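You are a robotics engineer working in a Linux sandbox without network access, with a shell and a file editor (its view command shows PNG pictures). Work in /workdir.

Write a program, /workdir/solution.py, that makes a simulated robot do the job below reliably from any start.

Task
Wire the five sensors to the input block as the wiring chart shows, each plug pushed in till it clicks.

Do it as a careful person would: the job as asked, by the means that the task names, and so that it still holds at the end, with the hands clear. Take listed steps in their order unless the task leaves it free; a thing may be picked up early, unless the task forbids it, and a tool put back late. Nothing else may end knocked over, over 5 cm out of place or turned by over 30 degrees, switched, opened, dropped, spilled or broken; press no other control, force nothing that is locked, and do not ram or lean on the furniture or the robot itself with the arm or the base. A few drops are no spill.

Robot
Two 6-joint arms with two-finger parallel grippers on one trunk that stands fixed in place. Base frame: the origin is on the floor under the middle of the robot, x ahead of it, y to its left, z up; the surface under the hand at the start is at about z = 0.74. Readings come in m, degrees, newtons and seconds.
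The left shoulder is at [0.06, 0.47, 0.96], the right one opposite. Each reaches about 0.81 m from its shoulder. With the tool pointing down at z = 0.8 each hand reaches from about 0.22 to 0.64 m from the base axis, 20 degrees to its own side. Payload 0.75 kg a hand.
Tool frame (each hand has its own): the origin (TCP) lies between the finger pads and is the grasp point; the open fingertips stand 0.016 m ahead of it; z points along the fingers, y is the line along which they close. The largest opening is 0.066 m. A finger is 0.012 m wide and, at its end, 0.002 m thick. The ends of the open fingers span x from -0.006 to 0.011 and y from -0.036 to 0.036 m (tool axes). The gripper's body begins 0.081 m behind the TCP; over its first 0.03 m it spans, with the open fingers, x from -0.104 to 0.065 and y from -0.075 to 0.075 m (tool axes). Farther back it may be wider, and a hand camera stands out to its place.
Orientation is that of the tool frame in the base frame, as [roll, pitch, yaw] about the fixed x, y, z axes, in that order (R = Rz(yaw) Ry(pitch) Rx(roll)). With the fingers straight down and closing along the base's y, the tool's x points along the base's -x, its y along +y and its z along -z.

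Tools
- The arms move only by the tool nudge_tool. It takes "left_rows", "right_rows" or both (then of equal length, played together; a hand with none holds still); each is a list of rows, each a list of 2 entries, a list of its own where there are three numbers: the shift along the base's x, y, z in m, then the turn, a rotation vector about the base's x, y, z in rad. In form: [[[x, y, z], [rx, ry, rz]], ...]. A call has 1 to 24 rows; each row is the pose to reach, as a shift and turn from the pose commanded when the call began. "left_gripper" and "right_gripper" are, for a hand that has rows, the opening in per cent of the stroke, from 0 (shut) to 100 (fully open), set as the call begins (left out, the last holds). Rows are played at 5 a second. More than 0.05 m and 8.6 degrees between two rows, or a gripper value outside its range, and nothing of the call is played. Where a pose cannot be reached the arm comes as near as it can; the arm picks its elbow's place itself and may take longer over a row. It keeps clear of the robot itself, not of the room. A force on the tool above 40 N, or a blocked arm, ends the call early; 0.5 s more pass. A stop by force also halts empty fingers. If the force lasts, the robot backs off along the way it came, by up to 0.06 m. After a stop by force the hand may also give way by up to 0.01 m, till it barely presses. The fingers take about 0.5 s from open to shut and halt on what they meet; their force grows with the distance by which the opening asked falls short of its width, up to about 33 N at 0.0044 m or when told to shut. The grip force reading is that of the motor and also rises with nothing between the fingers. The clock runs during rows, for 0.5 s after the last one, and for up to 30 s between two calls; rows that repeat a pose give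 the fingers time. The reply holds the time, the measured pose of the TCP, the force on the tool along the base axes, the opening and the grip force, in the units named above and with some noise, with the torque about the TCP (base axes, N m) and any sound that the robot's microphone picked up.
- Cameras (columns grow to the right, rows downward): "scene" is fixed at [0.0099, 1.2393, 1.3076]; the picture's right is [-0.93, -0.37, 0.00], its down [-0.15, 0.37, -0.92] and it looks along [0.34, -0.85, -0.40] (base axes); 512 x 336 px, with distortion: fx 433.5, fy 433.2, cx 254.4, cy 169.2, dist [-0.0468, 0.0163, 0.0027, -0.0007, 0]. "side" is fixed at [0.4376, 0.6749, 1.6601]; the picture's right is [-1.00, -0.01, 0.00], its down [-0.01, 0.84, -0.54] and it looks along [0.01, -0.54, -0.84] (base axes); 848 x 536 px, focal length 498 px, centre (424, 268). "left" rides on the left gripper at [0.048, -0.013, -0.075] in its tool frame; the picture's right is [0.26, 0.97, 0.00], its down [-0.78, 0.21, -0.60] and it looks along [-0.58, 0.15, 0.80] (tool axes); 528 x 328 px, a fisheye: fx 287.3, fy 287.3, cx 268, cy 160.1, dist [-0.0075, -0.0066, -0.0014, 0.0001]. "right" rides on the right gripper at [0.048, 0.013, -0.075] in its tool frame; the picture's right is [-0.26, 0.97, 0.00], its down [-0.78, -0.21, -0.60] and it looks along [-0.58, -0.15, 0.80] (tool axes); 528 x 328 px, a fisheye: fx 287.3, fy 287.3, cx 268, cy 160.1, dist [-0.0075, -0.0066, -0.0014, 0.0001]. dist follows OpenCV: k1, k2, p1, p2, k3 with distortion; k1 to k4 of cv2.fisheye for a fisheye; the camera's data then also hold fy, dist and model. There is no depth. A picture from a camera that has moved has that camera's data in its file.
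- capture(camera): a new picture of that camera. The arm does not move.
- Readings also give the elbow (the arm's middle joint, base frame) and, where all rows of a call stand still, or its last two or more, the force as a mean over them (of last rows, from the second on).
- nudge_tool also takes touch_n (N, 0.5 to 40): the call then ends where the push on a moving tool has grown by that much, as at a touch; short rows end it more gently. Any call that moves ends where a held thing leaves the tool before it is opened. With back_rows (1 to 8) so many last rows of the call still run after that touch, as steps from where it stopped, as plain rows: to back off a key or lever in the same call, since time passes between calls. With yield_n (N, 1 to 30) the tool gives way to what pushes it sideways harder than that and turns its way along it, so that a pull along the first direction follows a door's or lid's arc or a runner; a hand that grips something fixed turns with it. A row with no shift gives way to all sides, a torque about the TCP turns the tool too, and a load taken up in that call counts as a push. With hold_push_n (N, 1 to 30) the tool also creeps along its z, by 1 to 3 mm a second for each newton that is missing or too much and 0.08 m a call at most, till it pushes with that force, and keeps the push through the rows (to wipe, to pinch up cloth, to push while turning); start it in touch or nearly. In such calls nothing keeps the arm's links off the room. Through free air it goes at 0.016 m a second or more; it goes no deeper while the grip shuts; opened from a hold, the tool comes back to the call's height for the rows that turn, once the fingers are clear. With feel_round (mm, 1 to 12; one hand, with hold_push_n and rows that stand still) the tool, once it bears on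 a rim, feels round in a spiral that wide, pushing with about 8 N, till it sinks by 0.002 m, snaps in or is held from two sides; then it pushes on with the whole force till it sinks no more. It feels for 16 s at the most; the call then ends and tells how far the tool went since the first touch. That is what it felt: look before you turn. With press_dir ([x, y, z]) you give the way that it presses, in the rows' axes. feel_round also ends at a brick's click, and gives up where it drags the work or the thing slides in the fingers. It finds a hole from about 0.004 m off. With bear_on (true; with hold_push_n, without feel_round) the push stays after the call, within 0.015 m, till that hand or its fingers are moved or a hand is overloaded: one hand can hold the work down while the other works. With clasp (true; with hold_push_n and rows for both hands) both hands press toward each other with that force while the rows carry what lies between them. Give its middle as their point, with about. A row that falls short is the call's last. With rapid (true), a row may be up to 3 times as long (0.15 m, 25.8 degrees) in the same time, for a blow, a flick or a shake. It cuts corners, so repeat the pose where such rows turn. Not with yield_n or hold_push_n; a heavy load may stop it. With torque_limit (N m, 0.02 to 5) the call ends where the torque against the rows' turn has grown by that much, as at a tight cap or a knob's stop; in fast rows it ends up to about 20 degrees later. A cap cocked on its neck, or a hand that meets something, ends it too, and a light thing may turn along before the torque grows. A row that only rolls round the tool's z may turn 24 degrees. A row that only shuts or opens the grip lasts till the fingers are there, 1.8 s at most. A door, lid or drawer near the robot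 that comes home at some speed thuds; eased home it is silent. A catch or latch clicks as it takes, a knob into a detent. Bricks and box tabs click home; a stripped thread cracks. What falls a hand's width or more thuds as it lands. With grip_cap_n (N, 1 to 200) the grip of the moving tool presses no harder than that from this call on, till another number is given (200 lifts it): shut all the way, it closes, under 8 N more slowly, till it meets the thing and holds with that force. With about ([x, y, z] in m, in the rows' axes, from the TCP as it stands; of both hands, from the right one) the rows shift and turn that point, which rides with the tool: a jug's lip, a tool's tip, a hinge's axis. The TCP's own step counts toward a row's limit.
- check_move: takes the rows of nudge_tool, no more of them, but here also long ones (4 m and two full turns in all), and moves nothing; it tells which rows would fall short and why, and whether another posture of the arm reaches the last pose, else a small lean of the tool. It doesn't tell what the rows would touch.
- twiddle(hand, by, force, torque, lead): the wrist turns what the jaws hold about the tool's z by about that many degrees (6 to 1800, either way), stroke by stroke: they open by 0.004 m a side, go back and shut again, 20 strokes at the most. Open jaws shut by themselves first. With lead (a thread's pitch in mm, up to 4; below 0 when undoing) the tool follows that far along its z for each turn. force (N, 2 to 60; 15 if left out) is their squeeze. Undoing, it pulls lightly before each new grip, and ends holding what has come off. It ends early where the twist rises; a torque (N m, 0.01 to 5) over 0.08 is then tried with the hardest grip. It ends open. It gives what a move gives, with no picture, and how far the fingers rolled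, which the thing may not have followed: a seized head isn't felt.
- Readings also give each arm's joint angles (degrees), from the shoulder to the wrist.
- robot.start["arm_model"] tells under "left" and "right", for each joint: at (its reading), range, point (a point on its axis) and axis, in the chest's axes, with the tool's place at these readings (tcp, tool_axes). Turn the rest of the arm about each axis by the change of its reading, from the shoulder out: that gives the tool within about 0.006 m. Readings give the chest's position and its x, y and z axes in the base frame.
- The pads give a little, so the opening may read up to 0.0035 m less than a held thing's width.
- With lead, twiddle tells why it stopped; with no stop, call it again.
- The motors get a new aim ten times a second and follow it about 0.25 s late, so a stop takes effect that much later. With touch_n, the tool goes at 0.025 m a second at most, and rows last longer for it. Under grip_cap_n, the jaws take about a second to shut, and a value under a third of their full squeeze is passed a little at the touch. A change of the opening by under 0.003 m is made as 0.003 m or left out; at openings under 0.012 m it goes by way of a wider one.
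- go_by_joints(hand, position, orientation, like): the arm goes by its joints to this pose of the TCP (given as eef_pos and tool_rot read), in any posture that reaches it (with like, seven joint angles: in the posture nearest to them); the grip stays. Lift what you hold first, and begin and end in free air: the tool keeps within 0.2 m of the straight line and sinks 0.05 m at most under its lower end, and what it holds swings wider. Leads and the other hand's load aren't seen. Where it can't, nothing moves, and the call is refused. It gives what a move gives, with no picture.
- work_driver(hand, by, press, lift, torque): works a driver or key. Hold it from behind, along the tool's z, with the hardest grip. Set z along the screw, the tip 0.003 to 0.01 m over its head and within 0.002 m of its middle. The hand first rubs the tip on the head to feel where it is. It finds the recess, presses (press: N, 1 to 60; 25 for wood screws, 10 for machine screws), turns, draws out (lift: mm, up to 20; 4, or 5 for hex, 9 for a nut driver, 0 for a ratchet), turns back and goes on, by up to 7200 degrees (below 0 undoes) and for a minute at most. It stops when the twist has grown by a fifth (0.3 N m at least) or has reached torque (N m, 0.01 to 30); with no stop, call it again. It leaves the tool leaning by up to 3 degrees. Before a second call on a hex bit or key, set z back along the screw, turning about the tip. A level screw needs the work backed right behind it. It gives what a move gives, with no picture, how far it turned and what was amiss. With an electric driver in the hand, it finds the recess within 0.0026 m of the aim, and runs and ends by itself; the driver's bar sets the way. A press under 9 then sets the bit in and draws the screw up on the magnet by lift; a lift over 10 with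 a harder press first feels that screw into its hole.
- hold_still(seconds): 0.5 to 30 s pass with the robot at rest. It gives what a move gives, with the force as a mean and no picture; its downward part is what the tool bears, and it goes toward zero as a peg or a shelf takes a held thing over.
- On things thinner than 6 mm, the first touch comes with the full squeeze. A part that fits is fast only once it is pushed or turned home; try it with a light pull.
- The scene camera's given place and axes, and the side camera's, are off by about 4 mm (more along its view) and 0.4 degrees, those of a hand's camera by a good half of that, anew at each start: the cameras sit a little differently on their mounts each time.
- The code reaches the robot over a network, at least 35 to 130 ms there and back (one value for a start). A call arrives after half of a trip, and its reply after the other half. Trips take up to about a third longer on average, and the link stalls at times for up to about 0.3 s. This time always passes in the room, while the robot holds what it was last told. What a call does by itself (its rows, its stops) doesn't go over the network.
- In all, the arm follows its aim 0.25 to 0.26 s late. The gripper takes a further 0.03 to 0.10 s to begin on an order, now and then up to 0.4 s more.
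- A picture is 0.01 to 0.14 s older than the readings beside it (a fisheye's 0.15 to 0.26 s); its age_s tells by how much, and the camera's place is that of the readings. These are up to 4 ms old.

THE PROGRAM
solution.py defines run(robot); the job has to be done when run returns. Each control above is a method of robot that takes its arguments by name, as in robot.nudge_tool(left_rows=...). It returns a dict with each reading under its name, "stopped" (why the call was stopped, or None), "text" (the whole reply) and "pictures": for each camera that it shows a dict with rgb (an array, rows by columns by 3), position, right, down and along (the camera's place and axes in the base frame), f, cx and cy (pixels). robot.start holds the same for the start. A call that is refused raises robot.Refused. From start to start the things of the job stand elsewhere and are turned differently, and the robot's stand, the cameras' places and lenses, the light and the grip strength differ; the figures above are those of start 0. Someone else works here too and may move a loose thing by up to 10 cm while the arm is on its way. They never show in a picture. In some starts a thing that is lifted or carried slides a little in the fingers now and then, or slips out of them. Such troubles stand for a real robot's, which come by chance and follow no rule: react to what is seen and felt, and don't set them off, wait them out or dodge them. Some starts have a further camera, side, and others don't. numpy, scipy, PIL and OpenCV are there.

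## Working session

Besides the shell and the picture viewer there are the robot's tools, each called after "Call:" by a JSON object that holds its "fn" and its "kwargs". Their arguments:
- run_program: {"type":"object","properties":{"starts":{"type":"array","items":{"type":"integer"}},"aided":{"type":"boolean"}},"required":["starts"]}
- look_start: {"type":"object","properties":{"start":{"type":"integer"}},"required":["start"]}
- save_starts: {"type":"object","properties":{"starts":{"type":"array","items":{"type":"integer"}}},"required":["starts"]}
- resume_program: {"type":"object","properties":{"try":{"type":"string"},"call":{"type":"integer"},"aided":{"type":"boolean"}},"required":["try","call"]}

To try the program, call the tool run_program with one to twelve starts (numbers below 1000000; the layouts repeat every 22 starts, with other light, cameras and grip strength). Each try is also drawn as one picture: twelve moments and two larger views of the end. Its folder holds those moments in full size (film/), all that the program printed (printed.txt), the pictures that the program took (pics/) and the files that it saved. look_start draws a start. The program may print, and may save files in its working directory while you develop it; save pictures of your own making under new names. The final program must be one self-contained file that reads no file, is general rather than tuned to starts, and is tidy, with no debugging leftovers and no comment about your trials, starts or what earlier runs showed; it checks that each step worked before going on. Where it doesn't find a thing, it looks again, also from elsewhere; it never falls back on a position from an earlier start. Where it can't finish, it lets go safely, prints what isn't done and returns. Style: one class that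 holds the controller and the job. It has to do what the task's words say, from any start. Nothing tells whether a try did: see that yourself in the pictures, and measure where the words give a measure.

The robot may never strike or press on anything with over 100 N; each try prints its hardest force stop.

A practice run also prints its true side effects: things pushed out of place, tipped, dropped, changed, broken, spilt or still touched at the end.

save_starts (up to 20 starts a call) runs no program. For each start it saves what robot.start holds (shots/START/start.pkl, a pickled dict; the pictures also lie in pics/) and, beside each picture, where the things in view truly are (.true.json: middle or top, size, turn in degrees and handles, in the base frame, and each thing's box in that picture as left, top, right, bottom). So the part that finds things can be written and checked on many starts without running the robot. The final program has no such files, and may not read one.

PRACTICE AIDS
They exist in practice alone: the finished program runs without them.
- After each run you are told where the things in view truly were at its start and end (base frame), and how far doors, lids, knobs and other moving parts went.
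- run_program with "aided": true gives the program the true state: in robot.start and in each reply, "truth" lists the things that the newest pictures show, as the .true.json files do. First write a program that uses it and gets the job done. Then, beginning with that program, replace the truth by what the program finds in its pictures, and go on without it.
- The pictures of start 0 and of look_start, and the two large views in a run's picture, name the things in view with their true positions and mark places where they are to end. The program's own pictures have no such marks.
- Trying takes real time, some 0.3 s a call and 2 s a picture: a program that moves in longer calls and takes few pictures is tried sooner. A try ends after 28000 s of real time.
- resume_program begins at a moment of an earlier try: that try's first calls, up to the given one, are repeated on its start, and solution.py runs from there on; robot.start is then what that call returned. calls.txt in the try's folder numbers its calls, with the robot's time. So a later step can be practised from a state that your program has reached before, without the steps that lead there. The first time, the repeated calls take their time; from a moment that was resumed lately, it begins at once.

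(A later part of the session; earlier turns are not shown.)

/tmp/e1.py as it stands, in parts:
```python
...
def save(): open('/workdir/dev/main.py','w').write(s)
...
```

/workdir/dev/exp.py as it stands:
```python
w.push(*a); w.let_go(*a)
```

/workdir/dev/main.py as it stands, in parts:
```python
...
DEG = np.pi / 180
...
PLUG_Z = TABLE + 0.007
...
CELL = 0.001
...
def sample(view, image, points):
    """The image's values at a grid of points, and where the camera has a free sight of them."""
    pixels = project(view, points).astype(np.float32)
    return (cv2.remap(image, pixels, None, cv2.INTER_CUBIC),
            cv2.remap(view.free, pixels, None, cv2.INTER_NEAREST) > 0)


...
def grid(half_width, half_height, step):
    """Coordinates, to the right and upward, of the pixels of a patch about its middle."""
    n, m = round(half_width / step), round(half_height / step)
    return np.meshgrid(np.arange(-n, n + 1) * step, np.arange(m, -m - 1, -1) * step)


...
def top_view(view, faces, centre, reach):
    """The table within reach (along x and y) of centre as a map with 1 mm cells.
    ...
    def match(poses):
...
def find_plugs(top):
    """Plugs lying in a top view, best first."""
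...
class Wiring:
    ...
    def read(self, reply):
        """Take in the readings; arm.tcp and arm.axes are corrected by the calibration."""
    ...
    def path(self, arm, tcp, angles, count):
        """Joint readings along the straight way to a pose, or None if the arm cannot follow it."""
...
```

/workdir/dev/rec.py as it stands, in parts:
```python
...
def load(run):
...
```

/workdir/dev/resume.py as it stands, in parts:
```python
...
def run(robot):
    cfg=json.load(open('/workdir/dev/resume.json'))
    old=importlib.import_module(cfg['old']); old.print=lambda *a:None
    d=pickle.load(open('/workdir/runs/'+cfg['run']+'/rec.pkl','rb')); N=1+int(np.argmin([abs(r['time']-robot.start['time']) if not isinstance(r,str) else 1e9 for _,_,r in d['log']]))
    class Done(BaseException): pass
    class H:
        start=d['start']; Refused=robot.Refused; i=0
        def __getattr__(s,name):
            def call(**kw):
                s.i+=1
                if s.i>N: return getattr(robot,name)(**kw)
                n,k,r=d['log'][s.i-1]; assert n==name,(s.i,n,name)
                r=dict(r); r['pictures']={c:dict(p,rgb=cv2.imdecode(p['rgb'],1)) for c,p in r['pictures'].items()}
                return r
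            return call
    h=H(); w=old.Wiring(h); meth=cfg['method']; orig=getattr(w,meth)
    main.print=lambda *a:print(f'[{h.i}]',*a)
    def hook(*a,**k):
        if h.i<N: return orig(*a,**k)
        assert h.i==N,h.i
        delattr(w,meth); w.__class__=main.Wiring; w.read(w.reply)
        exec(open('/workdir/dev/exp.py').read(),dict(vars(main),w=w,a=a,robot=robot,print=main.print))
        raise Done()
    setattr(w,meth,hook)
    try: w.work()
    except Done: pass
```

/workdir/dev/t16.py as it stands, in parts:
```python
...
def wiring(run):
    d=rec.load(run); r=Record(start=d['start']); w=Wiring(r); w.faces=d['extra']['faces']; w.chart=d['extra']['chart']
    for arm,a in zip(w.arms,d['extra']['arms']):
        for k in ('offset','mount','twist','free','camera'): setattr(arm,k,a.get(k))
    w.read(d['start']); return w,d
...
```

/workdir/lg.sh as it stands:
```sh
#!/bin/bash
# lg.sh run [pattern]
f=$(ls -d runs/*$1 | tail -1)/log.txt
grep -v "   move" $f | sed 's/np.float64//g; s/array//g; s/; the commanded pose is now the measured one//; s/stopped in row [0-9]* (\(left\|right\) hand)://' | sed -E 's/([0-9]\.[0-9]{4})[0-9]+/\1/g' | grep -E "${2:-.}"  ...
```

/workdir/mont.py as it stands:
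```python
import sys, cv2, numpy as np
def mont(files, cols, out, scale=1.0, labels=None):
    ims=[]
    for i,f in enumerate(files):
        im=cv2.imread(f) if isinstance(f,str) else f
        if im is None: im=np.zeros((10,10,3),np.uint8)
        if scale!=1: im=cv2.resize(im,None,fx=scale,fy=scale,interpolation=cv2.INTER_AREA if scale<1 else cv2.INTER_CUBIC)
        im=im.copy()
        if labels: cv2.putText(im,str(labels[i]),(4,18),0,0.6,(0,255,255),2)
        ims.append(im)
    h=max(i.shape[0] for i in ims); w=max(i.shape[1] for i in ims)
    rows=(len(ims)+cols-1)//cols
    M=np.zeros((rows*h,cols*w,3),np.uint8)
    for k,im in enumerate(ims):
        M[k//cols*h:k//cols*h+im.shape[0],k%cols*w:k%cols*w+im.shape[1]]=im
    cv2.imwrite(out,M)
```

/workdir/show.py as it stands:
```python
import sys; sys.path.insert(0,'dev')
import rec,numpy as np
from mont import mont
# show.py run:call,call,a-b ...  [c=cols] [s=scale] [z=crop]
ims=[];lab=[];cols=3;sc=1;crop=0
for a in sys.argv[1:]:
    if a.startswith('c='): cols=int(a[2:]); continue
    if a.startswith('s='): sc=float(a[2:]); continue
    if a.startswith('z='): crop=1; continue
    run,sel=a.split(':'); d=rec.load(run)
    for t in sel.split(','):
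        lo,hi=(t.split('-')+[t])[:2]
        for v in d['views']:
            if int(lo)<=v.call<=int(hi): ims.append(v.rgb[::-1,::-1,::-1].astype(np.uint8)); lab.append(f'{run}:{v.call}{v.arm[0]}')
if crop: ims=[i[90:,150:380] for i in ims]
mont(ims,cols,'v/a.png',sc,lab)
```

```bash
cd /workdir && sed -i "s/if not isinstance(r,str) else 1e9/if not isinstance(r,str) and 'time' in r else 1e9/; s/N=1+int(np.argmin(\[abs(r\['time'\]-robot.start\['time'\])/N=1+int(np.argmin([abs(r['time']-robot.start['time'])/" dev/resume.py && python3 - <<'EOF'
import pickle
d=pickle.load(open('/workdir/runs/023_start205/rec.pkl','rb'))
for i in (170,171,208,209): print(i,d['log'][i-1][0],d['log'][i-1][2].get('time'),[k for k in d['log'][i-1][2]][:5])
s=open('/workdir/dev/resume.py').read()
i=s.index('N=1+int('); j=s.index('\n',i)
s=s[:i]+"N=int([c for c in cfg['calls']][int(open('/workdir/dev/count').read())]); n0=int(open('/workdir/dev/count').read()); open('/workdir/dev/count','w').write(str(n0+1))"+s[j:]
open('/workdir/dev/resume.py','w').write(s)
EOF
cp dev/resume.py solution.py; echo 0 > dev/count; echo '{"old":"main_v7","run":"023_start205","calls":[209,171],"method":"push"}' > dev/resume.json
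```

```text
170 nudge_tool 252.5 ['stopped', 'text', 'time', 'left_eef_pos', 'left_tool_rot']
171 capture None ['stopped', 'text', 'taken', 'pictures']
208 nudge_tool 318.2 ['stopped', 'text', 'time', 'left_eef_pos', 'left_tool_rot']
209 capture None ['stopped', 'text', 'taken', 'pictures']
```

Call:
{"fn": "resume_program", "kwargs": {"try": "023_start205", "call": 209}}

```text
start 205: the program ran to its end; ended at 361 s after 19 calls; force stops 3, the hardest at 40 N; side effects: none; picture: runs/027_start205/film.png
truly, at the start (base frame, m): sensor lead middle [0.305, 0.037, 0.743]; sensor plug middle [0.313, 0.371, 0.747], turned -1.0 degrees; sensor plug middle [0.298, -0.298, 0.747], turned 180.0 degrees; sensor lead middle [0.345, 0.169, 0.743]; sensor plug middle [0.351, 0.503, 0.747], turned 180.0 degrees; sensor plug middle [0.342, -0.166, 0.747], turned 179.0 degrees; sensor lead middle [0.487, 0.015, 0.743]; sensor plug middle [0.476, 0.346, 0.747], turned 2.0 degrees; sensor plug middle [0.478, -0.318, 0.747], turned -180.0 degrees; sensor lead middle [0.467, 0.163, 0.743]; sensor plug middle [0.465, 0.498, 0.747], turned -1.0 degrees; sensor plug middle [0.472, -0.171, 0.747], turned -178.0 degrees; sensor lead middle [0.45, 0.096, 0.743]; sensor plug middle [0.441, 0.431, 0.747], turned -177.0 degrees; sensor plug middle [0.46, -0.239, 0.747], turned -178.0 degrees; wiring chart middle [0.748, 0.04, 0.873], turned -82.0 degrees
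truly, at the end (base frame, m): sensor lead middle [0.305, 0.037, 0.743]; sensor plug middle [0.313, 0.371, 0.747], turned -1.0 degrees; sensor plug middle [0.298, -0.298, 0.747], turned 179.0 degrees; sensor lead middle [0.336, 0.169, 0.743]; sensor plug middle [0.351, 0.503, 0.747], turned 179.0 degrees; sensor plug middle [0.342, -0.166, 0.747], turned 179.0 degrees; sensor lead middle [0.494, 0.016, 0.743]; sensor plug middle [0.476, 0.348, 0.747], turned 5.0 degrees; sensor plug middle [0.478, -0.317, 0.747], turned -7.0 degrees; sensor lead middle [0.37, 0.15, 0.762]; sensor plug middle [0.5, 0.345, 0.79], turned 86.0 degrees; sensor plug middle [0.5, 0.0, 0.791], turned -88.0 degrees; sensor lead middle [0.445, 0.096, 0.743]; sensor plug middle [0.441, 0.431, 0.747], turned 1.0 degrees; sensor plug middle [0.459, -0.238, 0.747], turned -175.0 degrees; wiring chart middle [0.748, 0.04, 0.873], turned -82.0 degrees
[210] push right 0 0.033   [-34.    0.9  -0.1] [ 0.  -0.1 -0.1] [-6. -7.  2.]
[211] push right 0 0.0305   [-30.4   1.1  -0.5] [ 0.  -0.1  0.2] [-10. -10.   0.]
[212] push right 0 0.028   [-28.3  -0.5  -0.1] [ 0.  -0.1  0.2] [ -9. -10.   1.]
[213] push right 0 0   [-23.6   0.3  -1.3] [ 0.  -0.2  0.1] [-8. -9.  1.] [0. 0. 0.] [-1. -1. -1.]
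[214] push right 0 5   [-23.3   0.4  -2.1] [ 0.3 -0.1 -0.4] [-6. -2.  0.] [5. 0. 0.] [-3. -9.  0.]
[215] push right 0 10   [-21.5   0.6  -2.4] [ 0.4  0.3 -0.2] [-6.  5. -1.] [10.  0.  0.] [ -4. -15.   2.]
[216] push right 0 14   [-20.5   1.2  -2.8] [ 0.7  0.4 -0.1] [-19.  -6.  -2.] [14.  0.  0.] [10. -4.  3.]
[217] push right 0 17   [-19.    1.9  -2.7] [ 0.2  0.4 -0.1] [-24.  -9.  -0.] [17.  0.  0.] [15. -1.  1.]
[218] push right 0 20  the force on the tool passed   [-18.7   0.7  -2.2] [-0.   0.4 -0.2] [ -8. -11.  -0.] [20.  4.  0.] [-1.  0.  1.]
[219] push right 0 10   [-18.4   1.8  -2.6] [-0.2 -0.  -0.5] [-17.  -5.   5.] [10.  0.  0.] [ 7. -5. -5.]
[220] push right 0 20   [-17.5   3.1  -3.9] [-0.2  0.2 -0. ] [-30. -13.  -0.] [20.  4.  0.] [20.  3.  1.]
[221] push right 0 34  the force on the tool passed   [-17.6   1.5  -3.1] [-0.5  0.  -0.2] [-11. -13.   0.] [34. 20.  0.] [1. 2. 0.]
[222] push right 0 10   [-17.4   2.3  -3.5] [-0.4 -0.1 -0.3] [-17.  -8.   2.] [10.  0.  0.] [ 7. -3. -2.]
[223] push right 0 20   [-16.    3.   -3.9] [-0.4  0.3  0.1] [-21.  -4.   1.] [20.  4.  0.] [12. -7. -0.]
[224] push right 0 38  the force on the tool passed  snap [-7.5 -0.2  0.1] [-0.4  1.3  0.5] [-4. -7. -2.] [38. 20.  0.] [-6. -4.  3.]
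[225] push right 0 12   [-7.3  1.1 -0.1] [ 0.1  1.  -0. ] [-22. -16.  -7.] [12.  0.  0.] [13.  5.  8.]
[226] try right [0. 0.] [ 0.5 -0.1 28.3] click 0.0073 38
```

Call:
{"fn": "resume_program", "kwargs": {"try": "023_start205", "call": 171}}

```text
start 205: the program ran to its end; ended at 286 s after 14 calls; force stops 1, the hardest at 40 N; side effects: none; picture: runs/028_start205/film.png
truly, at the start (base frame, m): sensor lead middle [0.305, 0.037, 0.743]; sensor plug middle [0.313, 0.371, 0.747], turned -1.0 degrees; sensor plug middle [0.298, -0.298, 0.747], turned 180.0 degrees; sensor lead middle [0.345, 0.169, 0.743]; sensor plug middle [0.351, 0.503, 0.747], turned 180.0 degrees; sensor plug middle [0.342, -0.166, 0.747], turned 179.0 degrees; sensor lead middle [0.487, 0.015, 0.743]; sensor plug middle [0.476, 0.346, 0.747], turned 2.0 degrees; sensor plug middle [0.478, -0.318, 0.747], turned -180.0 degrees; sensor lead middle [0.467, 0.163, 0.743]; sensor plug middle [0.465, 0.498, 0.747], turned -1.0 degrees; sensor plug middle [0.472, -0.171, 0.747], turned -178.0 degrees; sensor lead middle [0.45, 0.096, 0.743]; sensor plug middle [0.441, 0.431, 0.747], turned -177.0 degrees; sensor plug middle [0.46, -0.239, 0.747], turned -178.0 degrees; wiring chart middle [0.748, 0.04, 0.873], turned -82.0 degrees
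truly, at the end (base frame, m): sensor lead middle [0.305, 0.037, 0.743]; sensor plug middle [0.313, 0.371, 0.747], turned -1.0 degrees; sensor plug middle [0.298, -0.298, 0.747], turned 179.0 degrees; sensor lead middle [0.339, 0.169, 0.743]; sensor plug middle [0.351, 0.503, 0.747], turned 179.0 degrees; sensor plug middle [0.342, -0.166, 0.747], turned 179.0 degrees; sensor lead middle [0.494, 0.016, 0.743]; sensor plug middle [0.476, 0.348, 0.747], turned 5.0 degrees; sensor plug middle [0.478, -0.317, 0.747], turned -7.0 degrees; sensor lead middle [0.371, 0.153, 0.76]; sensor plug middle [0.5, 0.345, 0.79], turned 86.0 degrees; sensor plug middle [0.5, 0.0, 0.789], turned -94.0 degrees; sensor lead middle [0.445, 0.096, 0.743]; sensor plug middle [0.441, 0.431, 0.747], turned 1.0 degrees; sensor plug middle [0.459, -0.238, 0.747], turned -175.0 degrees; wiring chart middle [0.748, 0.04, 0.873], turned -82.0 degrees
[172] push right 0 0.033   [-33.4   0.8  -0.1] [-0.1  0.1  0. ] [ -9. -10.   1.]
[173] push right 0 0.0305   [-31.    0.9  -0.4] [-0.1  0.1  0. ] [ -8. -10.   1.]
[174] push right 0 0.028   [-28.2   0.6   0.1] [-0.1  0.1  0. ] [ -9. -11.   2.]
[175] push right 0 0   [-23.4   0.4  -0.8] [-0.  -0.6  0.2] [-10. -12.   1.] [0. 0. 0.] [1. 2. 0.]
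[176] push right 0 5   [-22.8   0.7  -1.7] [ 0.3 -0.6 -0.1] [-16. -12.   0.] [5. 0. 0.] [7. 2. 1.]
[177] push right 0 10   [-21.    0.8  -1.6] [ 0.4 -0.2  0.1] [-8.  1.  1.] [10.  0.  0.] [ -2. -11.   0.]
[178] push right 0 14   [-19.4   1.4  -1.8] [ 0.4 -0.1 -0.1] [-26. -14.  -2.] [14.  0.  0.] [17.  4.  4.]
[179] push right 0 17   [-18.9   1.6  -1.8] [ 0.5 -0.  -0.1] [-26. -11.  -1.] [17.  0.  0.] [17.  1.  2.]
[180] push right 0 20   [-16.2   1.6  -1.9] [0.2 0.3 0.1] [-20.  -4.  -1.] [20.  4.  0.] [10. -5.  2.]
[181] push right 0 23  the force on the tool passed  snap [-15.    0.5  -1.4] [ 0.   0.2 -0.1] [-11. -12.  -1.] [23.  7.  0.] [2. 3. 3.]
[182] push right 0 12   [-14.4   1.8  -1.5] [ 0.3 -0.1 -0.1] [-26. -14.   5.] [12.  0.  0.] [16.  4. -3.]
[183] try right [0. 0.] [-0.6  0.1 28.2] click 0.0147 23
```

```bash
cd /workdir && cat > dev/t32.py <<'EOF'
import sys,glob,re,numpy as np
np.set_printoptions(precision=2,suppress=True,linewidth=200)
rows=[];names=[]
for run in sorted(sum([glob.glob(f'runs/{b}*') for b in sys.argv[1:]],[])):
    cur=[]; held={}; 
    for l in open(run+'/log.txt'):
        l=l.replace('np.float64','').replace('array','')
        if '] pick' in l and 'None' not in l:
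            arm=l.split()[2]; m=re.findall(r'\[([^\]]*,[^\]]*)\]',l)
            if len(m)>1: ang=eval(m[1])
        if '  lowest' in l: low=float(l.split()[2]); gap=float(l.split()[4])
        m=re.search(r'  place \[(.*?)\] ends \[(.*?)\]',l)
        if m: held[arm]=dict(place=np.array(m[1].split(),float),ends=np.array(m[2].split(),float),tilt=ang[1],roll=ang[2],low=low,gap=gap)
        m=re.search(r'\] firm (\w+) \[(.*?)\]',l)
        if m: held[m[1]]['slide']=np.array(m[2].split(),float)
        m=re.match(r'\[(\d+)\] push (\w+) (\d) (\S+) (.*?)\[(.*?)\] \[(.*?)\] \[(.*?)\]',l)
        if m: cur.append((float(m[4]),'snap' in m[5],np.array(m[6].split(),float),int(m[3]),m[1]))
        elif '] try' in l:
            a=l.split()[2]; h=held[a]; inn=[c for c in cur[3:] if c[2][0]>-22.5]
            if inn:
                c=inn[-1][2]; e=h['ends']+h['slide']
                rows.append([a=='left',h['tilt'],h['roll'],h['low']*1e3,h['gap']*1e3,*h['place'],*e,c[1],c[2],c[0],int(l.split()[-1]),'click' in l,cur[0][3]]); names.append(run[5:]+':'+cur[0][4])
            cur=[]
R=np.array(rows,float); print(len(R)); np.save('/tmp/R.npy',R)
d=R[:,9]-R[:,8]
for t in sorted(set(R[:,1])):
    for a in (1,0):
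        k=(R[:,1]==t)&(R[:,0]==a)
        if k.sum(): print('tilt',t,'L' if a else 'R',k.sum(),'d %.2f+-%.2f'%(d[k].mean(),d[k].std()),'z %.2f+-%.2f'%(R[k,11].mean(),R[k,11].std()),'force %.1f'%R[k,13].mean(),'corr %.2f'%(np.corrcoef(d[k],R[k,11])[0,1] if k.sum()>2 else 0))
print('left tilt roll low gap place3 ends2 y z x force click slot')
for i in np.argsort(-abs(R[:,11]))[:14]: print(names[i],R[i])
print()
for i in np.argsort(-abs(d-np.median(d)))[:12]: print(names[i],R[i])
EOF
python3 dev/t32.py 021 023
```

```text
223
tilt 10.0 L 104 d -0.34+-0.30 z 0.07+-0.58 force 18.0 corr -0.10
tilt 10.0 R 102 d -0.48+-0.63 z -0.11+-0.68 force 18.9 corr -0.25
tilt 17.0 L 1 d 0.20+-0.00 z -0.50+-0.00 force 14.0 corr 0.00
tilt 17.0 R 15 d 1.07+-1.42 z -1.18+-1.12 force 20.4 corr -0.58
tilt 24.0 L 1 d -0.30+-0.00 z -0.20+-0.00 force 14.0 corr 0.00
left tilt roll low gap place3 ends2 y z x force click slot
023_start205:312 [  0.   17.    0.    0.1  11.7  -0.5  -1.1  11.8  -2.    1.5   0.3  -3.7 -22.3  22.    0.    0. ]
023_start205:413 [  0.   17.    0.   -0.   11.7  -0.4  -0.2  11.5  -0.5   2.2   0.5  -2.8 -20.1  22.    0.    0. ]
023_start205:210 [  0.   17.    0.    0.1  11.7   0.4  -1.   11.3  -1.2   1.3   0.2  -2.5 -19.4  22.    0.    0. ]
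023_start133:221 [  0.   10.    0.   -0.3  11.9  -5.3   1.5  11.3   1.9   4.    0.9  -2.1 -21.5  22.    0.    1. ]
021_start113:338 [  0.   10.    0.   -0.1  12.6  -1.2   0.2  10.6   0.2   0.3  -0.4   2.  -13.3  26.    1.    5. ]
023_start210:356 [  1.   10.    0.    0.1  12.7  -0.9  -1.2  10.4  -0.6  -0.9  -0.7   2.  -15.2  22.    1.    3. ]
023_start205:451 [  0.   17.    0.    0.1  11.7  -0.4   0.1  11.6   0.1   1.7   0.3  -1.9 -17.1  22.    0.    0. ]
021_start114:170 [  1.   10.    0.    0.9  11.9   0.1   0.7  11.3   0.2  -0.3  -0.    1.7 -15.6  26.    1.    0. ]
023_start205:172 [  0.   17.    0.    0.5  11.7  -0.6   1.   11.7  -1.    1.    0.4  -1.5 -18.6  22.    0.    0. ]
021_start110:317 [  0.   10.    0.   -0.2  11.8   0.    1.7  10.3  -0.8  -1.6   0.2  -1.5 -14.7  14.    1.    3. ]
023_start210:96 [  1.   10.  -12.    0.3  12.4   0.1   2.2  13.   -0.5  -1.1  -0.9   1.5 -15.4  18.    1.    2. ]
021_start115:82 [  1.   10.    0.    0.8  12.5   0.3   1.1  11.1   0.3   0.   -0.7   1.4 -14.6  22.    1.    2. ]
023_start217:93 [  0.   10.   12.   -1.1  12.5   1.8  -0.5  11.6  -1.1  -2.2   0.2   1.4 -13.7  22.    1.    0. ]
023_start211:175 [  0.   17.    0.   -0.5  12.5  -1.3   0.3  11.1  -2.9  -3.2  -1.6  -1.3 -15.2  18.    1.    1. ]

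023_start205:312 [  0.   17.    0.    0.1  11.7  -0.5  -1.1  11.8  -2.    1.5   0.3  -3.7 -22.3  22.    0.    0. ]
023_start205:134 [  0.   17.    0.    0.5  11.7  -6.5  -2.2  13.9  -3.3   0.1   0.6   0.5 -19.8  22.    0.    0. ]
023_start133:234 [  0.   10.    0.   -0.3  11.9  -5.3   1.5  11.3   0.9   4.2  -0.4  -0.7 -20.8  22.    0.    1. ]
023_start205:413 [  0.   17.    0.   -0.   11.7  -0.4  -0.2  11.5  -0.5   2.2   0.5  -2.8 -20.1  22.    0.    0. ]
023_start205:210 [  0.   17.    0.    0.1  11.7   0.4  -1.   11.3  -1.2   1.3   0.2  -2.5 -19.4  22.    0.    0. ]
023_start133:221 [  0.   10.    0.   -0.3  11.9  -5.3   1.5  11.3   1.9   4.    0.9  -2.1 -21.5  22.    0.    1. ]
023_start205:172 [  0.   17.    0.    0.5  11.7  -0.6   1.   11.7  -1.    1.    0.4  -1.5 -18.6  22.    0.    0. ]
023_start205:451 [  0.   17.    0.    0.1  11.7  -0.4   0.1  11.6   0.1   1.7   0.3  -1.9 -17.1  22.    0.    0. ]
021_start111:266 [  0.   10.    0.    0.3  11.9  -1.1   2.   11.2   2.8   0.7  -1.2  -0.2 -14.1  22.    1.    2. ]
023_start205:364 [  0.   17.    0.    0.2  11.7  -0.7  -0.1  11.7  -0.7   0.7  -0.1  -1.  -19.2  22.    0.    0. ]
023_start218:466 [  0.   10.   12.    1.3  12.1   8.   -7.   10.9  -0.9  -2.9  -0.9   1.  -18.5  18.    0.    5. ]
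021_start111:112 [  0.   10.   24.    0.1  11.9   1.2  -2.6  14.   -3.3  -5.   -1.2  -0.1 -13.9  22.    1.    0. ]
```

```bash
cd /workdir && python3 show.py 023_start205:56,81,165,171,203,209 c=3 s=1 2>&1 | tail -3
```

```text
(no output)
```

View /workdir/v/a.png

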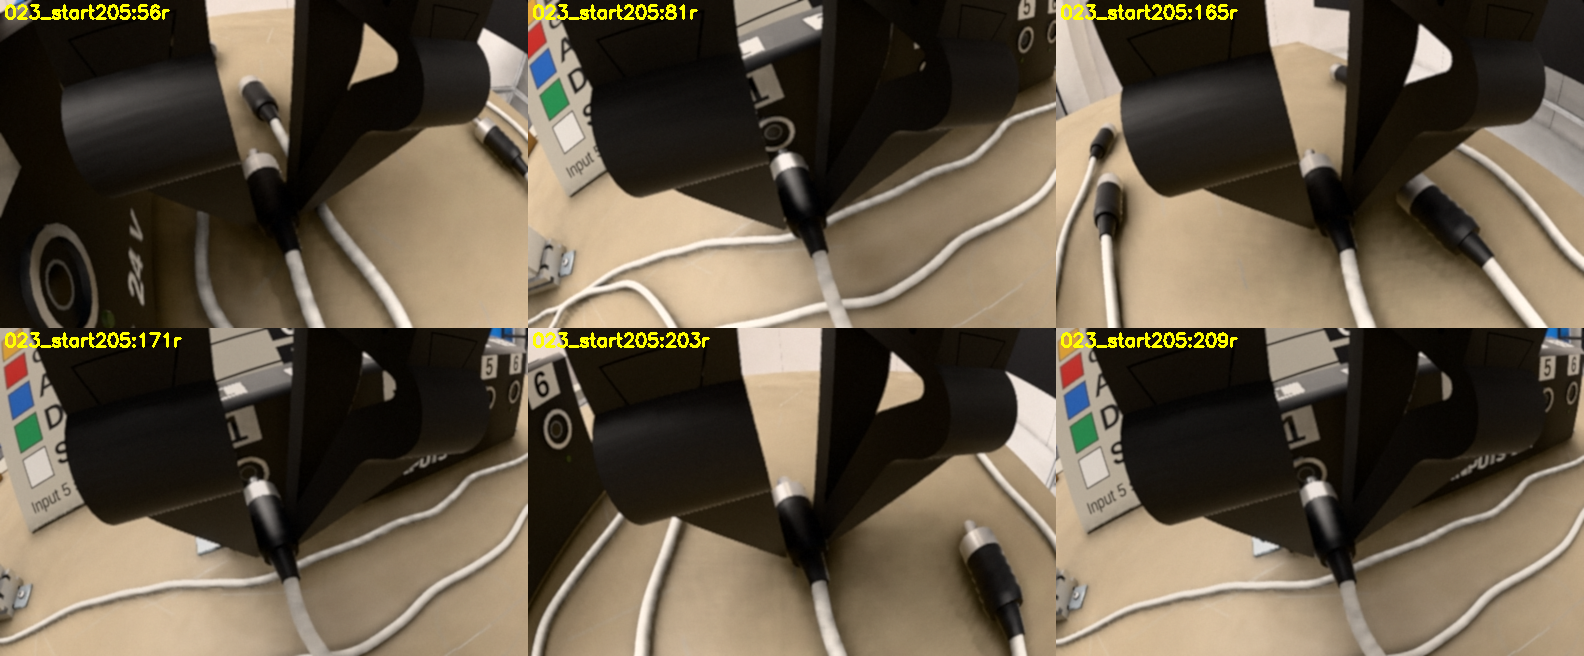

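```bash
cd /workdir && ./lg.sh 023_start218 "=====|survey|pick|close|tug|stray|LAY" 210 | sed -n 1,60p | grep -B6 -A4 "None" | head -50; echo; ./lg.sh 023_start133 "=====|pick|tug|stray|LAY|MISS|survey" 210 | sed -n 1,40p
```

```text
[248] pick right (([ 0.3829, -0.2507,  0.747 ]), -90, (0.74)) ((0.4), (0.0), (([-90.,  10.,   0.]), 0.024, (0.038)))
[290] ===== GUARD 4
[306] survey left [(0.459, 0.528, 93, (0.94)), (0.418, 0.466, 89, (0.93))]
[306] survey right [(0.504, -0.191, -76, (0.71)), (0.5, -0.142, -73, (0.68))]
[308]   close right 0.68 []
[310]   close right 0.68 []
[310] pick right None None
[326] survey left [(0.459, 0.529, 93, (0.94)), (0.418, 0.465, 89, (0.93))]
[326] survey right [(0.503, -0.191, -75, (0.71)), (0.5, -0.142, -72, (0.69))]
[328]   close left 0.93 [(([0.4175, 0.4653]), 89, (0.94))]
[328] pick left (([0.4175, 0.4653, 0.747 ]), 89, (0.94)) ((0.0), (0.0), (([89., 10.,  0.]), (0.024), (0.0)))
--
[404] survey left [(0.459, 0.534, 95, (0.94))]
[404] survey right [(0.503, -0.13, -76, (0.79))]
[406]   close right 0.79 [(([ 0.5019, -0.131 ]), -78, (0.75))]
[406] pick right (([ 0.5019, -0.131 ,  0.747 ]), -78, (0.75)) ((0.4), (0.57), (([-78.,  10.,  12.]), 0.019, (0.038)))
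[420]   close left 0.94 []
[422]   close left 0.94 []
[422] pick left None None
[424]   close left 0.94 []
[426]   close left 0.94 []
[426] pick left None None
[431] survey left [(0.461, 0.533, 88, (0.94))]
[431] tug []
[436] survey left [(0.46, 0.504, 85, (0.93))]
[436] tug [((0.0295), (0.672))]

[35] ===== AIR 1
[43] survey left [(0.439, 0.531, 90, (0.91)), (0.281, 0.521, 99, (0.91)), (0.398, 0.372, 79, (0.9)), (0.236, 0.468, 93, (0.9)), (0.28, 0.445, 106, (0.84))]
[43] survey right [(0.311, -0.202, -92, (0.93)), (0.26, -0.278, -98, (0.93)), (0.254, -0.199, -88, (0.92)), (0.289, -0.104, -53, (0.9)), (0.437, -0.135, -89, (0.9))]
[47] pick right (([ 0.4372, -0.1354,  0.747 ]), -87, (0.81)) ((0.4), (4.26), (([-87.,  10.,  24.]), 0.019, (0.038)))
[64] survey left [(0.282, 0.521, 99, (0.91)), (0.439, 0.531, 90, (0.9)), (0.398, 0.372, 79, (0.9)), (0.237, 0.468, 93, (0.9)), (0.281, 0.445, 106, (0.83))]
[64] tug []
[68] survey left [(0.439, 0.531, 91, (0.91)), (0.281, 0.521, 99, (0.91)), (0.399, 0.372, 79, (0.9)), (0.236, 0.468, 93, (0.9)), (0.28, 0.445, 106, (0.82))]
[68] tug []
[72] survey left [(0.439, 0.53, 90, (0.92)), (0.281, 0.521, 99, (0.91)), (0.398, 0.371, 79, (0.9)), (0.236, 0.467, 93, (0.89)), (0.28, 0.445, 106, (0.84))]
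[72] tug []
[76] survey left [(0.439, 0.53, 90, (0.91)), (0.281, 0.521, 99, (0.91)), (0.398, 0.372, 79, (0.9)), (0.237, 0.468, 93, (0.9)), (0.28, 0.445, 106, (0.83))]
[76] tug []
[80] survey left [(0.281, 0.521, 99, (0.91)), (0.236, 0.468, 93, (0.9)), (0.439, 0.53, 90, (0.9)), (0.398, 0.372, 79, (0.9)), (0.28, 0.445, 106, (0.82))]
[80] tug []
[91] survey left [(0.281, 0.521, 100, (0.91)), (0.398, 0.372, 79, (0.9)), (0.438, 0.531, 90, (0.9)), (0.237, 0.468, 93, (0.9)), (0.28, 0.445, 106, (0.84))]
[91] survey right [(0.311, -0.202, -92, (0.94)), (0.255, -0.199, -88, (0.93)), (0.261, -0.277, -98, (0.93)), (0.377, -0.133, -95, (0.92)), (0.29, -0.103, -53, (0.9))]
[93] pick left (([0.4388, 0.5295, 0.747 ]), 90, (0.93)) ((0.0), (0.57), (([ 90.,  10., -12.]), (0.024), (0.0)))
[107] survey right [(0.26, -0.278, -98, (0.93)), (0.254, -0.199, -88, (0.93)), (0.311, -0.202, -91, (0.93)), (0.38, -0.107, -97, (0.91)), (0.288, -0.102, -52, (0.89))]
[107] tug [((0.0262), (0.664))]
[109] pick right (([ 0.3797, -0.1071,  0.747 ]), -96, (0.94)) ((0.0), (0.0), (([-96.,  10.,   0.]), (0.024), (0.0)))
[146] ===== BEAM 2
[154] survey left [(0.281, 0.521, 100, (0.9)), (0.237, 0.468, 93, (0.9)), (0.398, 0.372, 79, (0.85)), (0.28, 0.445, 106, (0.83))]
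[154] survey right [(0.311, -0.202, -92, (0.93)), (0.26, -0.278, -98, (0.93)), (0.254, -0.2, -88, (0.92)), (0.289, -0.104, -53, (0.9))]
[156] pick left (([0.3987, 0.3724, 0.747 ]), 79, (0.84)) ((0.08), (0.45), (([79., 24., -6.]), 0.019, (0.0)))
[161] MISSED left 0.0177
[172] survey left [(0.282, 0.521, 99, (0.9)), (0.237, 0.468, 93, (0.9)), (0.28, 0.445, 106, (0.84)), (0.397, 0.375, 76, (0.83))]
[172] survey right [(0.262, -0.278, -97, (0.93)), (0.311, -0.201, -92, (0.93)), (0.254, -0.199, -88, (0.92)), (0.287, -0.102, -53, (0.9))]
[174] pick right (([ 0.2894, -0.1039,  0.747 ]), -53, (0.92)) ((0.12), (0.0), (([-53.,  10.,   0.]), (0.024), (0.0)))
[187] survey left [(0.284, 0.519, 97, (0.91)), (0.237, 0.468, 93, (0.9)), (0.28, 0.446, 103, (0.82)), (0.397, 0.372, 79, (0.82))]
[187] tug []
[192] survey left [(0.237, 0.468, 92, (0.9)), (0.289, 0.494, 90, (0.88)), (0.396, 0.373, 79, (0.83)), (0.278, 0.446, 102, (0.82))]
[192] tug [((0.0256), (0.658))]
[194] pick left (([0.2891, 0.4922, 0.747 ]), 90, (0.9)) ((0.0), (0.0), (([90., 10.,  0.]), (0.024), (0.0)))
[245] LAY DOWN right [ 0.268 -0.087  0.765]
[256] survey right [(0.312, -0.209, -82, (0.93)), (0.261, -0.281, -102, (0.93)), (0.254, -0.199, -88, (0.93)), (0.263, -0.091, -80, (0.92))]
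[256] stray right [ 0.265 -0.089  0.747] [ 0.263 -0.091  0.747]
[258] pick right (([ 0.2628, -0.0905,  0.747 ]), -80, (0.94)) ((0.0), (0.14), (([-80.,  10.,  -6.]), (0.022), (0.0)))
[282] ===== SPEED 3
[290] survey left [(0.237, 0.468, 93, (0.89)), (0.271, 0.455, 90, (0.89)), (0.394, 0.374, 80, (0.82))]
[290] survey right [(0.26, -0.282, -102, (0.93)), (0.254, -0.199, -88, (0.93)), (0.312, -0.208, -83, (0.93))]
```

```bash
cd /workdir && python3 show.py 023_start218:308,310,420,422,428,438 c=3 s=1 2>&1 | tail -3; sed -n '/^\[40[4-9]\]/,/^\[439\]/p' runs/023_start218/log.txt | sed 's/np.float64//g; s/array//g' | cut -c1-170 | tail -32
```

```text
[410]    move 1 True [('right', [0.505, -0.166, 0.764], [-78.0, 10.0, 12.0], [0.2, -1.5, -0.9])]  
[411]    move 1 True [('right', [0.506, -0.166, 0.761], [-78.0, 10.0, 12.0], [1.2, 1.0, -0.1])]  
[413]    move 1 True [('right', [0.502, -0.147, 0.761], [-78.0, 10.0, 12.0], [-0.2, -2.9, 0.5])]  
[414]    move 1 True [('right', [0.499, -0.133, 0.761], [-78.0, 10.0, 12.0], [4.4, -10.0, -0.0])]  
[415]    move 1 True [('right', [0.499, -0.129, 0.759], [-78.0, 10.0, 12.0], [6.8, -9.5, 1.7])]  
[416]   lowest 0.0013 gap 0.0121 [ -5. -10.  10.]
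[417]   place [ 8.  -7.  10.9] ends [-1.1 -2.6]
[418]    move 1 True [('right', [0.503, -0.134, 0.778], [-80.0, 10.0, 13.0], [-15.8, 18.9, -7.9])]  
[419]    move 1 True [('left', [0.476, 0.541, 0.878], [95.0, -22.0, 0.0], [-3.3, -2.0, 1.2])]  
[420]   close left 0.94 []
[421]    move 1 True [('left', [0.447, 0.537, 0.908], [90.0, -22.0, -12.0], [1.5, 0.2, 0.7])]  
[422]   close left 0.94 []
[422] pick left None None
[423]    move 1 True [('left', [0.476, 0.541, 0.878], [95.0, -22.0, 0.0], [-1.1, -0.3, 0.3])]  
[424]   close left 0.94 []
[425]    move 1 True [('left', [0.447, 0.537, 0.908], [90.0, -22.0, -12.0], [0.3, -0.1, -0.2])]  
[426]   close left 0.94 []
[426] pick left None None
[427]    move 1 True [('right', [0.457, -0.145, 0.772], [-77.0, 10.0, 12.0], [1.6, 0.7, 1.7])]  
[428]    move 1 True [('left', [0.447, 0.429, 1.017], [90.0, -22.0, 0.0], [2.1, 0.8, 0.6])]  
[430]    move 1 True [('left', [0.547, 0.459, 1.017], [90.0, -22.0, 0.0], [0.5, 0.4, -2.5])]  
[431] survey left [(0.461, 0.533, 88, (0.94))]
[431] tug []
[432]    move 1 True [('right', [0.439, -0.175, 0.774], [-77.0, 10.0, 12.0], [0.6, -0.1, 1.5])]  
[433]    move 1 True [('left', [0.447, 0.429, 1.017], [90.0, -22.0, 0.0], [0.2, -0.6, 2.3])]  
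[435]    move 1 True [('left', [0.547, 0.459, 1.017], [90.0, -22.0, 0.0], [-0.3, -0.4, -2.0])]  
[436] survey left [(0.46, 0.504, 85, (0.93))]
[436] tug [((0.0295), (0.672))]
[437]    move 1 True [('left', [0.478, 0.507, 0.878], [85.0, -22.0, 0.0], [-2.8, -0.1, 0.7])]  
[438]   close left 0.93 [(([0.4593, 0.5035]), 85, (0.94))]
[438] pick left (([0.4593, 0.5035, 0.747 ]), 85, (0.94)) ((0.0), (0.0), (([85., 10.,  0.]), (0.024), (0.0)))
[439]    move 1 True [('left', [0.458, 0.489, 0.827], [85.0, 10.0, 0.0], [-1.2, 0.8, 1.7])]  
```

View /workdir/v/a.png

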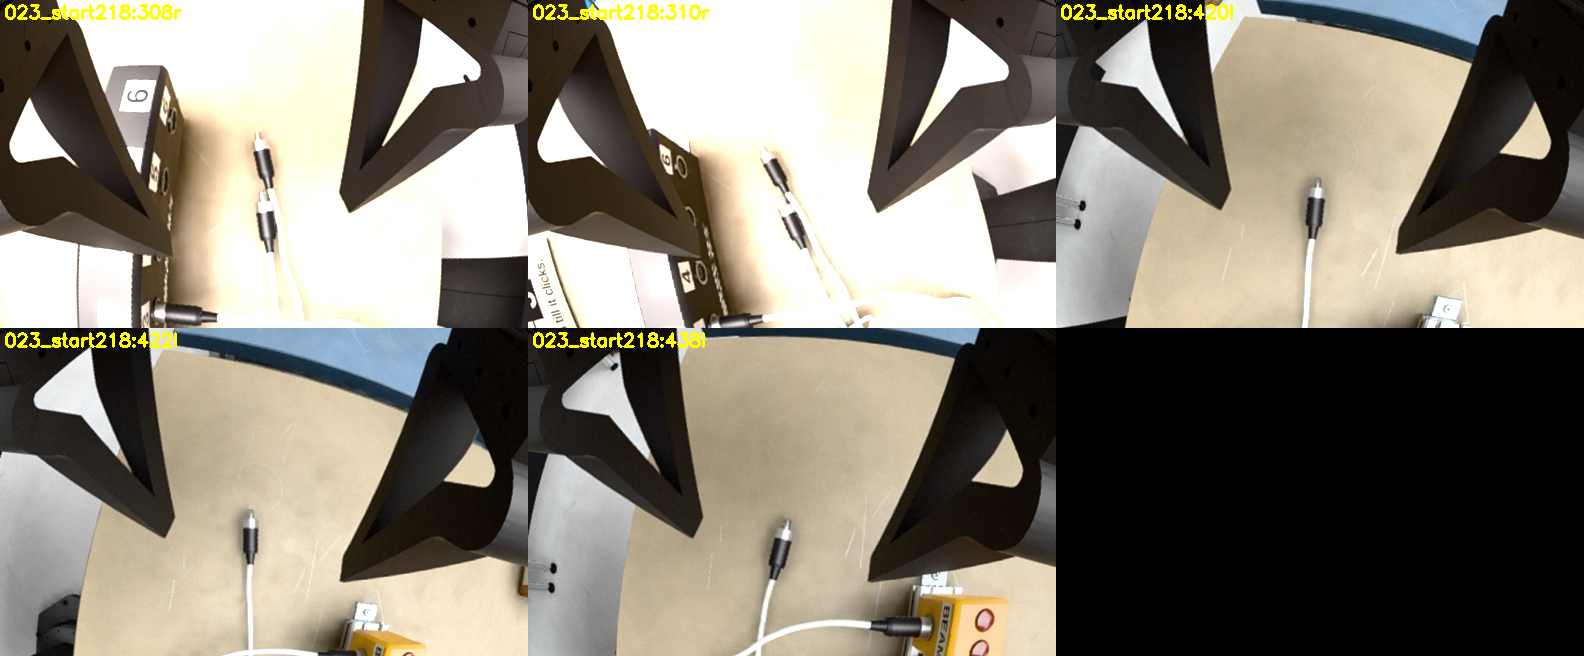

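```bash
cd /workdir && cat dev/t16.py | head -30; cat > dev/t33.py <<'EOF'
import sys,glob,pickle; sys.path.insert(0,'dev')
import numpy as np, rec, cv2
for run in sorted(sum([glob.glob(f'runs/{b}*') for b in sys.argv[1:]],[])):
    d=rec.load(run); o=[]
    for a in ('left','right'):
        f=[(v.rgb[v.free>0][:,1]>=252).mean() for v in d['views'] if v.arm==a and v.call>35 and getattr(v,'tag','')!='held']
        o.append('%.2f/%.2f'%(np.median(f),max(f)))
    print(run[5:].replace('_start','-'),*o,end=' | ')
EOF
python3 dev/t33.py 019 021 023
```

```text
import sys,pickle; sys.path.insert(0,'dev'); sys.path.insert(0,'.')
import main; from main import *; import rec
def wiring(run):
    d=rec.load(run); r=Record(start=d['start']); w=Wiring(r); w.faces=d['extra']['faces']; w.chart=d['extra']['chart']
    for arm,a in zip(w.arms,d['extra']['arms']):
        for k in ('offset','mount','twist','free','camera'): setattr(arm,k,a.get(k))
    w.read(d['start']); return w,d
if __name__=='__main__':
  w,d=wiring(sys.argv[1]); arm=w.right; arm.slot=int(sys.argv[2]); print(w.faces,w.chart,np.degrees(arm.offset).round(1))
  model=arm.model; span=np.linalg.norm(model.points[[1,4]]-model.points[2],axis=1).sum(); print(span, model.points.round(3), model.tcp, np.degrees(model.low), np.degrees(model.high))
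  for tilt in range(10,65,5):
    line=''
    for roll in range(10,70,5):
        held=Record(place=TIP-[0,0,0.006]+0.004*attitude(0,tilt*DEG,0)[0],tilt=tilt*DEG)
        _,tcp,an=w.carry_goal(arm,held,w.mouth(arm,arm.slot)-[SEATED,0,0],w.face(arm)[2],roll*DEG)
        t=tcp+[0.008,0,0]; wrist=t+attitude(*an)@model.axes.T@(model.points[4]-model.tcp)
        way=w.path(Record(model=model,q=model.q,offset=0,tcp=model.tcp,axes=model.axes),t,an,5)
        line+=f" {'c' if w.clear(tcp,an,0.024,0.002) else '-'}{(span-np.linalg.norm(wrist-model.points[1]))*1e3:4.0f}/{way[-1][4]/DEG if way else 0:3.0f}"
    print(tilt,line)
019-52 0.00/0.07 0.07/0.25 | 019-54 0.08/0.41 0.00/0.08 | 019-55 0.01/0.05 0.00/0.01 | 019-56 0.00/0.14 0.00/0.10 | 019-59 0.01/0.12 0.14/0.30 | 019-60 0.00/0.00 0.05/0.17 | 019-61 0.00/0.01 0.00/0.00 | 019-63 0.00/0.01 0.00/0.00 | 019-64 0.03/0.11 0.05/0.25 | 021-110 0.00/0.00 0.00/0.08 | 021-111 0.01/0.02 0.00/0.03 | 021-112 0.00/0.07 0.00/0.02 | 021-113 0.00/0.03 0.01/0.13 | 021-114 0.00/0.02 0.00/0.08 | 021-115 0.00/0.00 0.06/0.13 | 021-116 0.00/0.00 0.01/0.09 | 021-117 0.00/0.04 0.00/0.03 | 021-119 0.01/0.09 0.00/0.01 | 021-123 0.00/0.03 0.00/0.06 | 023-133 0.00/0.04 0.02/0.26 | 023-205 0.02/0.17 0.00/0.02 | 023-209 0.00/0.01 0.00/0.00 | 023-210 0.00/0.00 0.03/0.12 | 023-211 0.00/0.12 0.01/0.03 | 023-212 0.01/0.08 0.00/0.00 | 023-213 0.00/0.02 0.00/0.11 | 023-214 0.01/0.04 0.00/0.02 | 023-215 0.02/0.28 0.00/0.10 | 023-216 0.02/0.17 0.00/0.12 | 023-217 0.00/0.01 0.00/0.11 | 023-218 0.01/0.04 0.74/0.83 | 
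```

```bash
cd /workdir && cat > dev/t34.py <<'EOF'
import sys; sys.path.insert(0,'dev')
from t16 import *
w,d=wiring(sys.argv[1]); tiles=[]
for v in d['views']:
    if v.call in map(int,sys.argv[2].split(',')):
        c=np.array(eval(sys.argv[3])+(PLUG_Z,))
        top=top_view(v,w.faces,c,(0.12,0.14))
        ps=find_plugs(top); print(v.call,v.arm,np.median(v.rgb[v.free>0],0),[(p.place[:2].round(3).tolist(),round(p.yaw/DEG),round(p.score,2)) for p in ps])
        u,vv=grid(0.12,0.14,CELL); rgb,_=sample(v,v.rgb,np.dstack([c[0]+u,c[1]-vv,0*u+PLUG_Z]))
        g=lambda a:np.dstack([a]*3)*220
        tiles.append(np.hstack([rgb,g(top.tones[...,0])*top.seen[...,None],g(top.tones[...,1])*top.seen[...,None],g(top.table*1.)]))
cv2.imwrite('v/a.png',np.clip(np.vstack(tiles),0,255).astype(np.uint8)[...,::-1])
EOF
python3 dev/t34.py 023_start218 294,308,310 "(0.47,-0.16)"; grep "survey right" runs/023_start218/log.txt | sed 's/np.float64//g' | cut -c1-200 | head -12
```

```text
294 right [255. 255. 254.] [([0.504, -0.191], -75, np.float64(0.7)), ([0.499, -0.14], -79, np.float64(0.65))]
308 right [255. 255. 247.] [([0.504, -0.192], -74, np.float64(0.86)), ([0.498, -0.142], -81, np.float64(0.7))]
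310 right [255. 255. 253.] [([0.504, -0.191], -74, np.float64(0.79)), ([0.499, -0.141], -81, np.float64(0.65))]
[51] survey right [(0.383, -0.278, -90, (0.8)), (0.491, -0.181, -47, (0.76)), (0.537, -0.223, -88, (0.76)), (0.442, -0.293, -83, (0.75)), (0.498, -0.141, -79, (0.71))]
[76] survey right [(0.537, -0.224, -89, (0.81)), (0.492, -0.183, -56, (0.79)), (0.439, -0.283, -97, (0.79)), (0.498, -0.14, -79, (0.76)), (0.382, -0.279, -90, (0.74))]
[89] survey right [(0.383, -0.279, -90, (0.78)), (0.537, -0.225, -89, (0.77)), (0.493, -0.183, -57, (0.76)), (0.443, -0.252, -100, (0.75)), (0.498, -0.141, -79, (0.72))]
[148] survey right [(0.537, -0.225, -90, (0.75)), (0.382, -0.279, -90, (0.71)), (0.502, -0.188, -76, (0.71)), (0.5, -0.142, -73, (0.66))]
[223] survey right [(0.505, -0.192, -73, (0.76)), (0.383, -0.279, -90, (0.74)), (0.498, -0.14, -79, (0.68))]
[246] survey right [(0.382, -0.251, -90, (0.77)), (0.503, -0.191, -75, (0.72)), (0.498, -0.141, -80, (0.68))]
[306] survey right [(0.504, -0.191, -76, (0.71)), (0.5, -0.142, -73, (0.68))]
[326] survey right [(0.503, -0.191, -75, (0.71)), (0.5, -0.142, -72, (0.69))]
[349] survey right [(0.495, -0.178, -82, (0.7))]
[404] survey right [(0.503, -0.13, -76, (0.79))]
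[495] survey right [(0.383, -0.228, -90, (0.73))]
```

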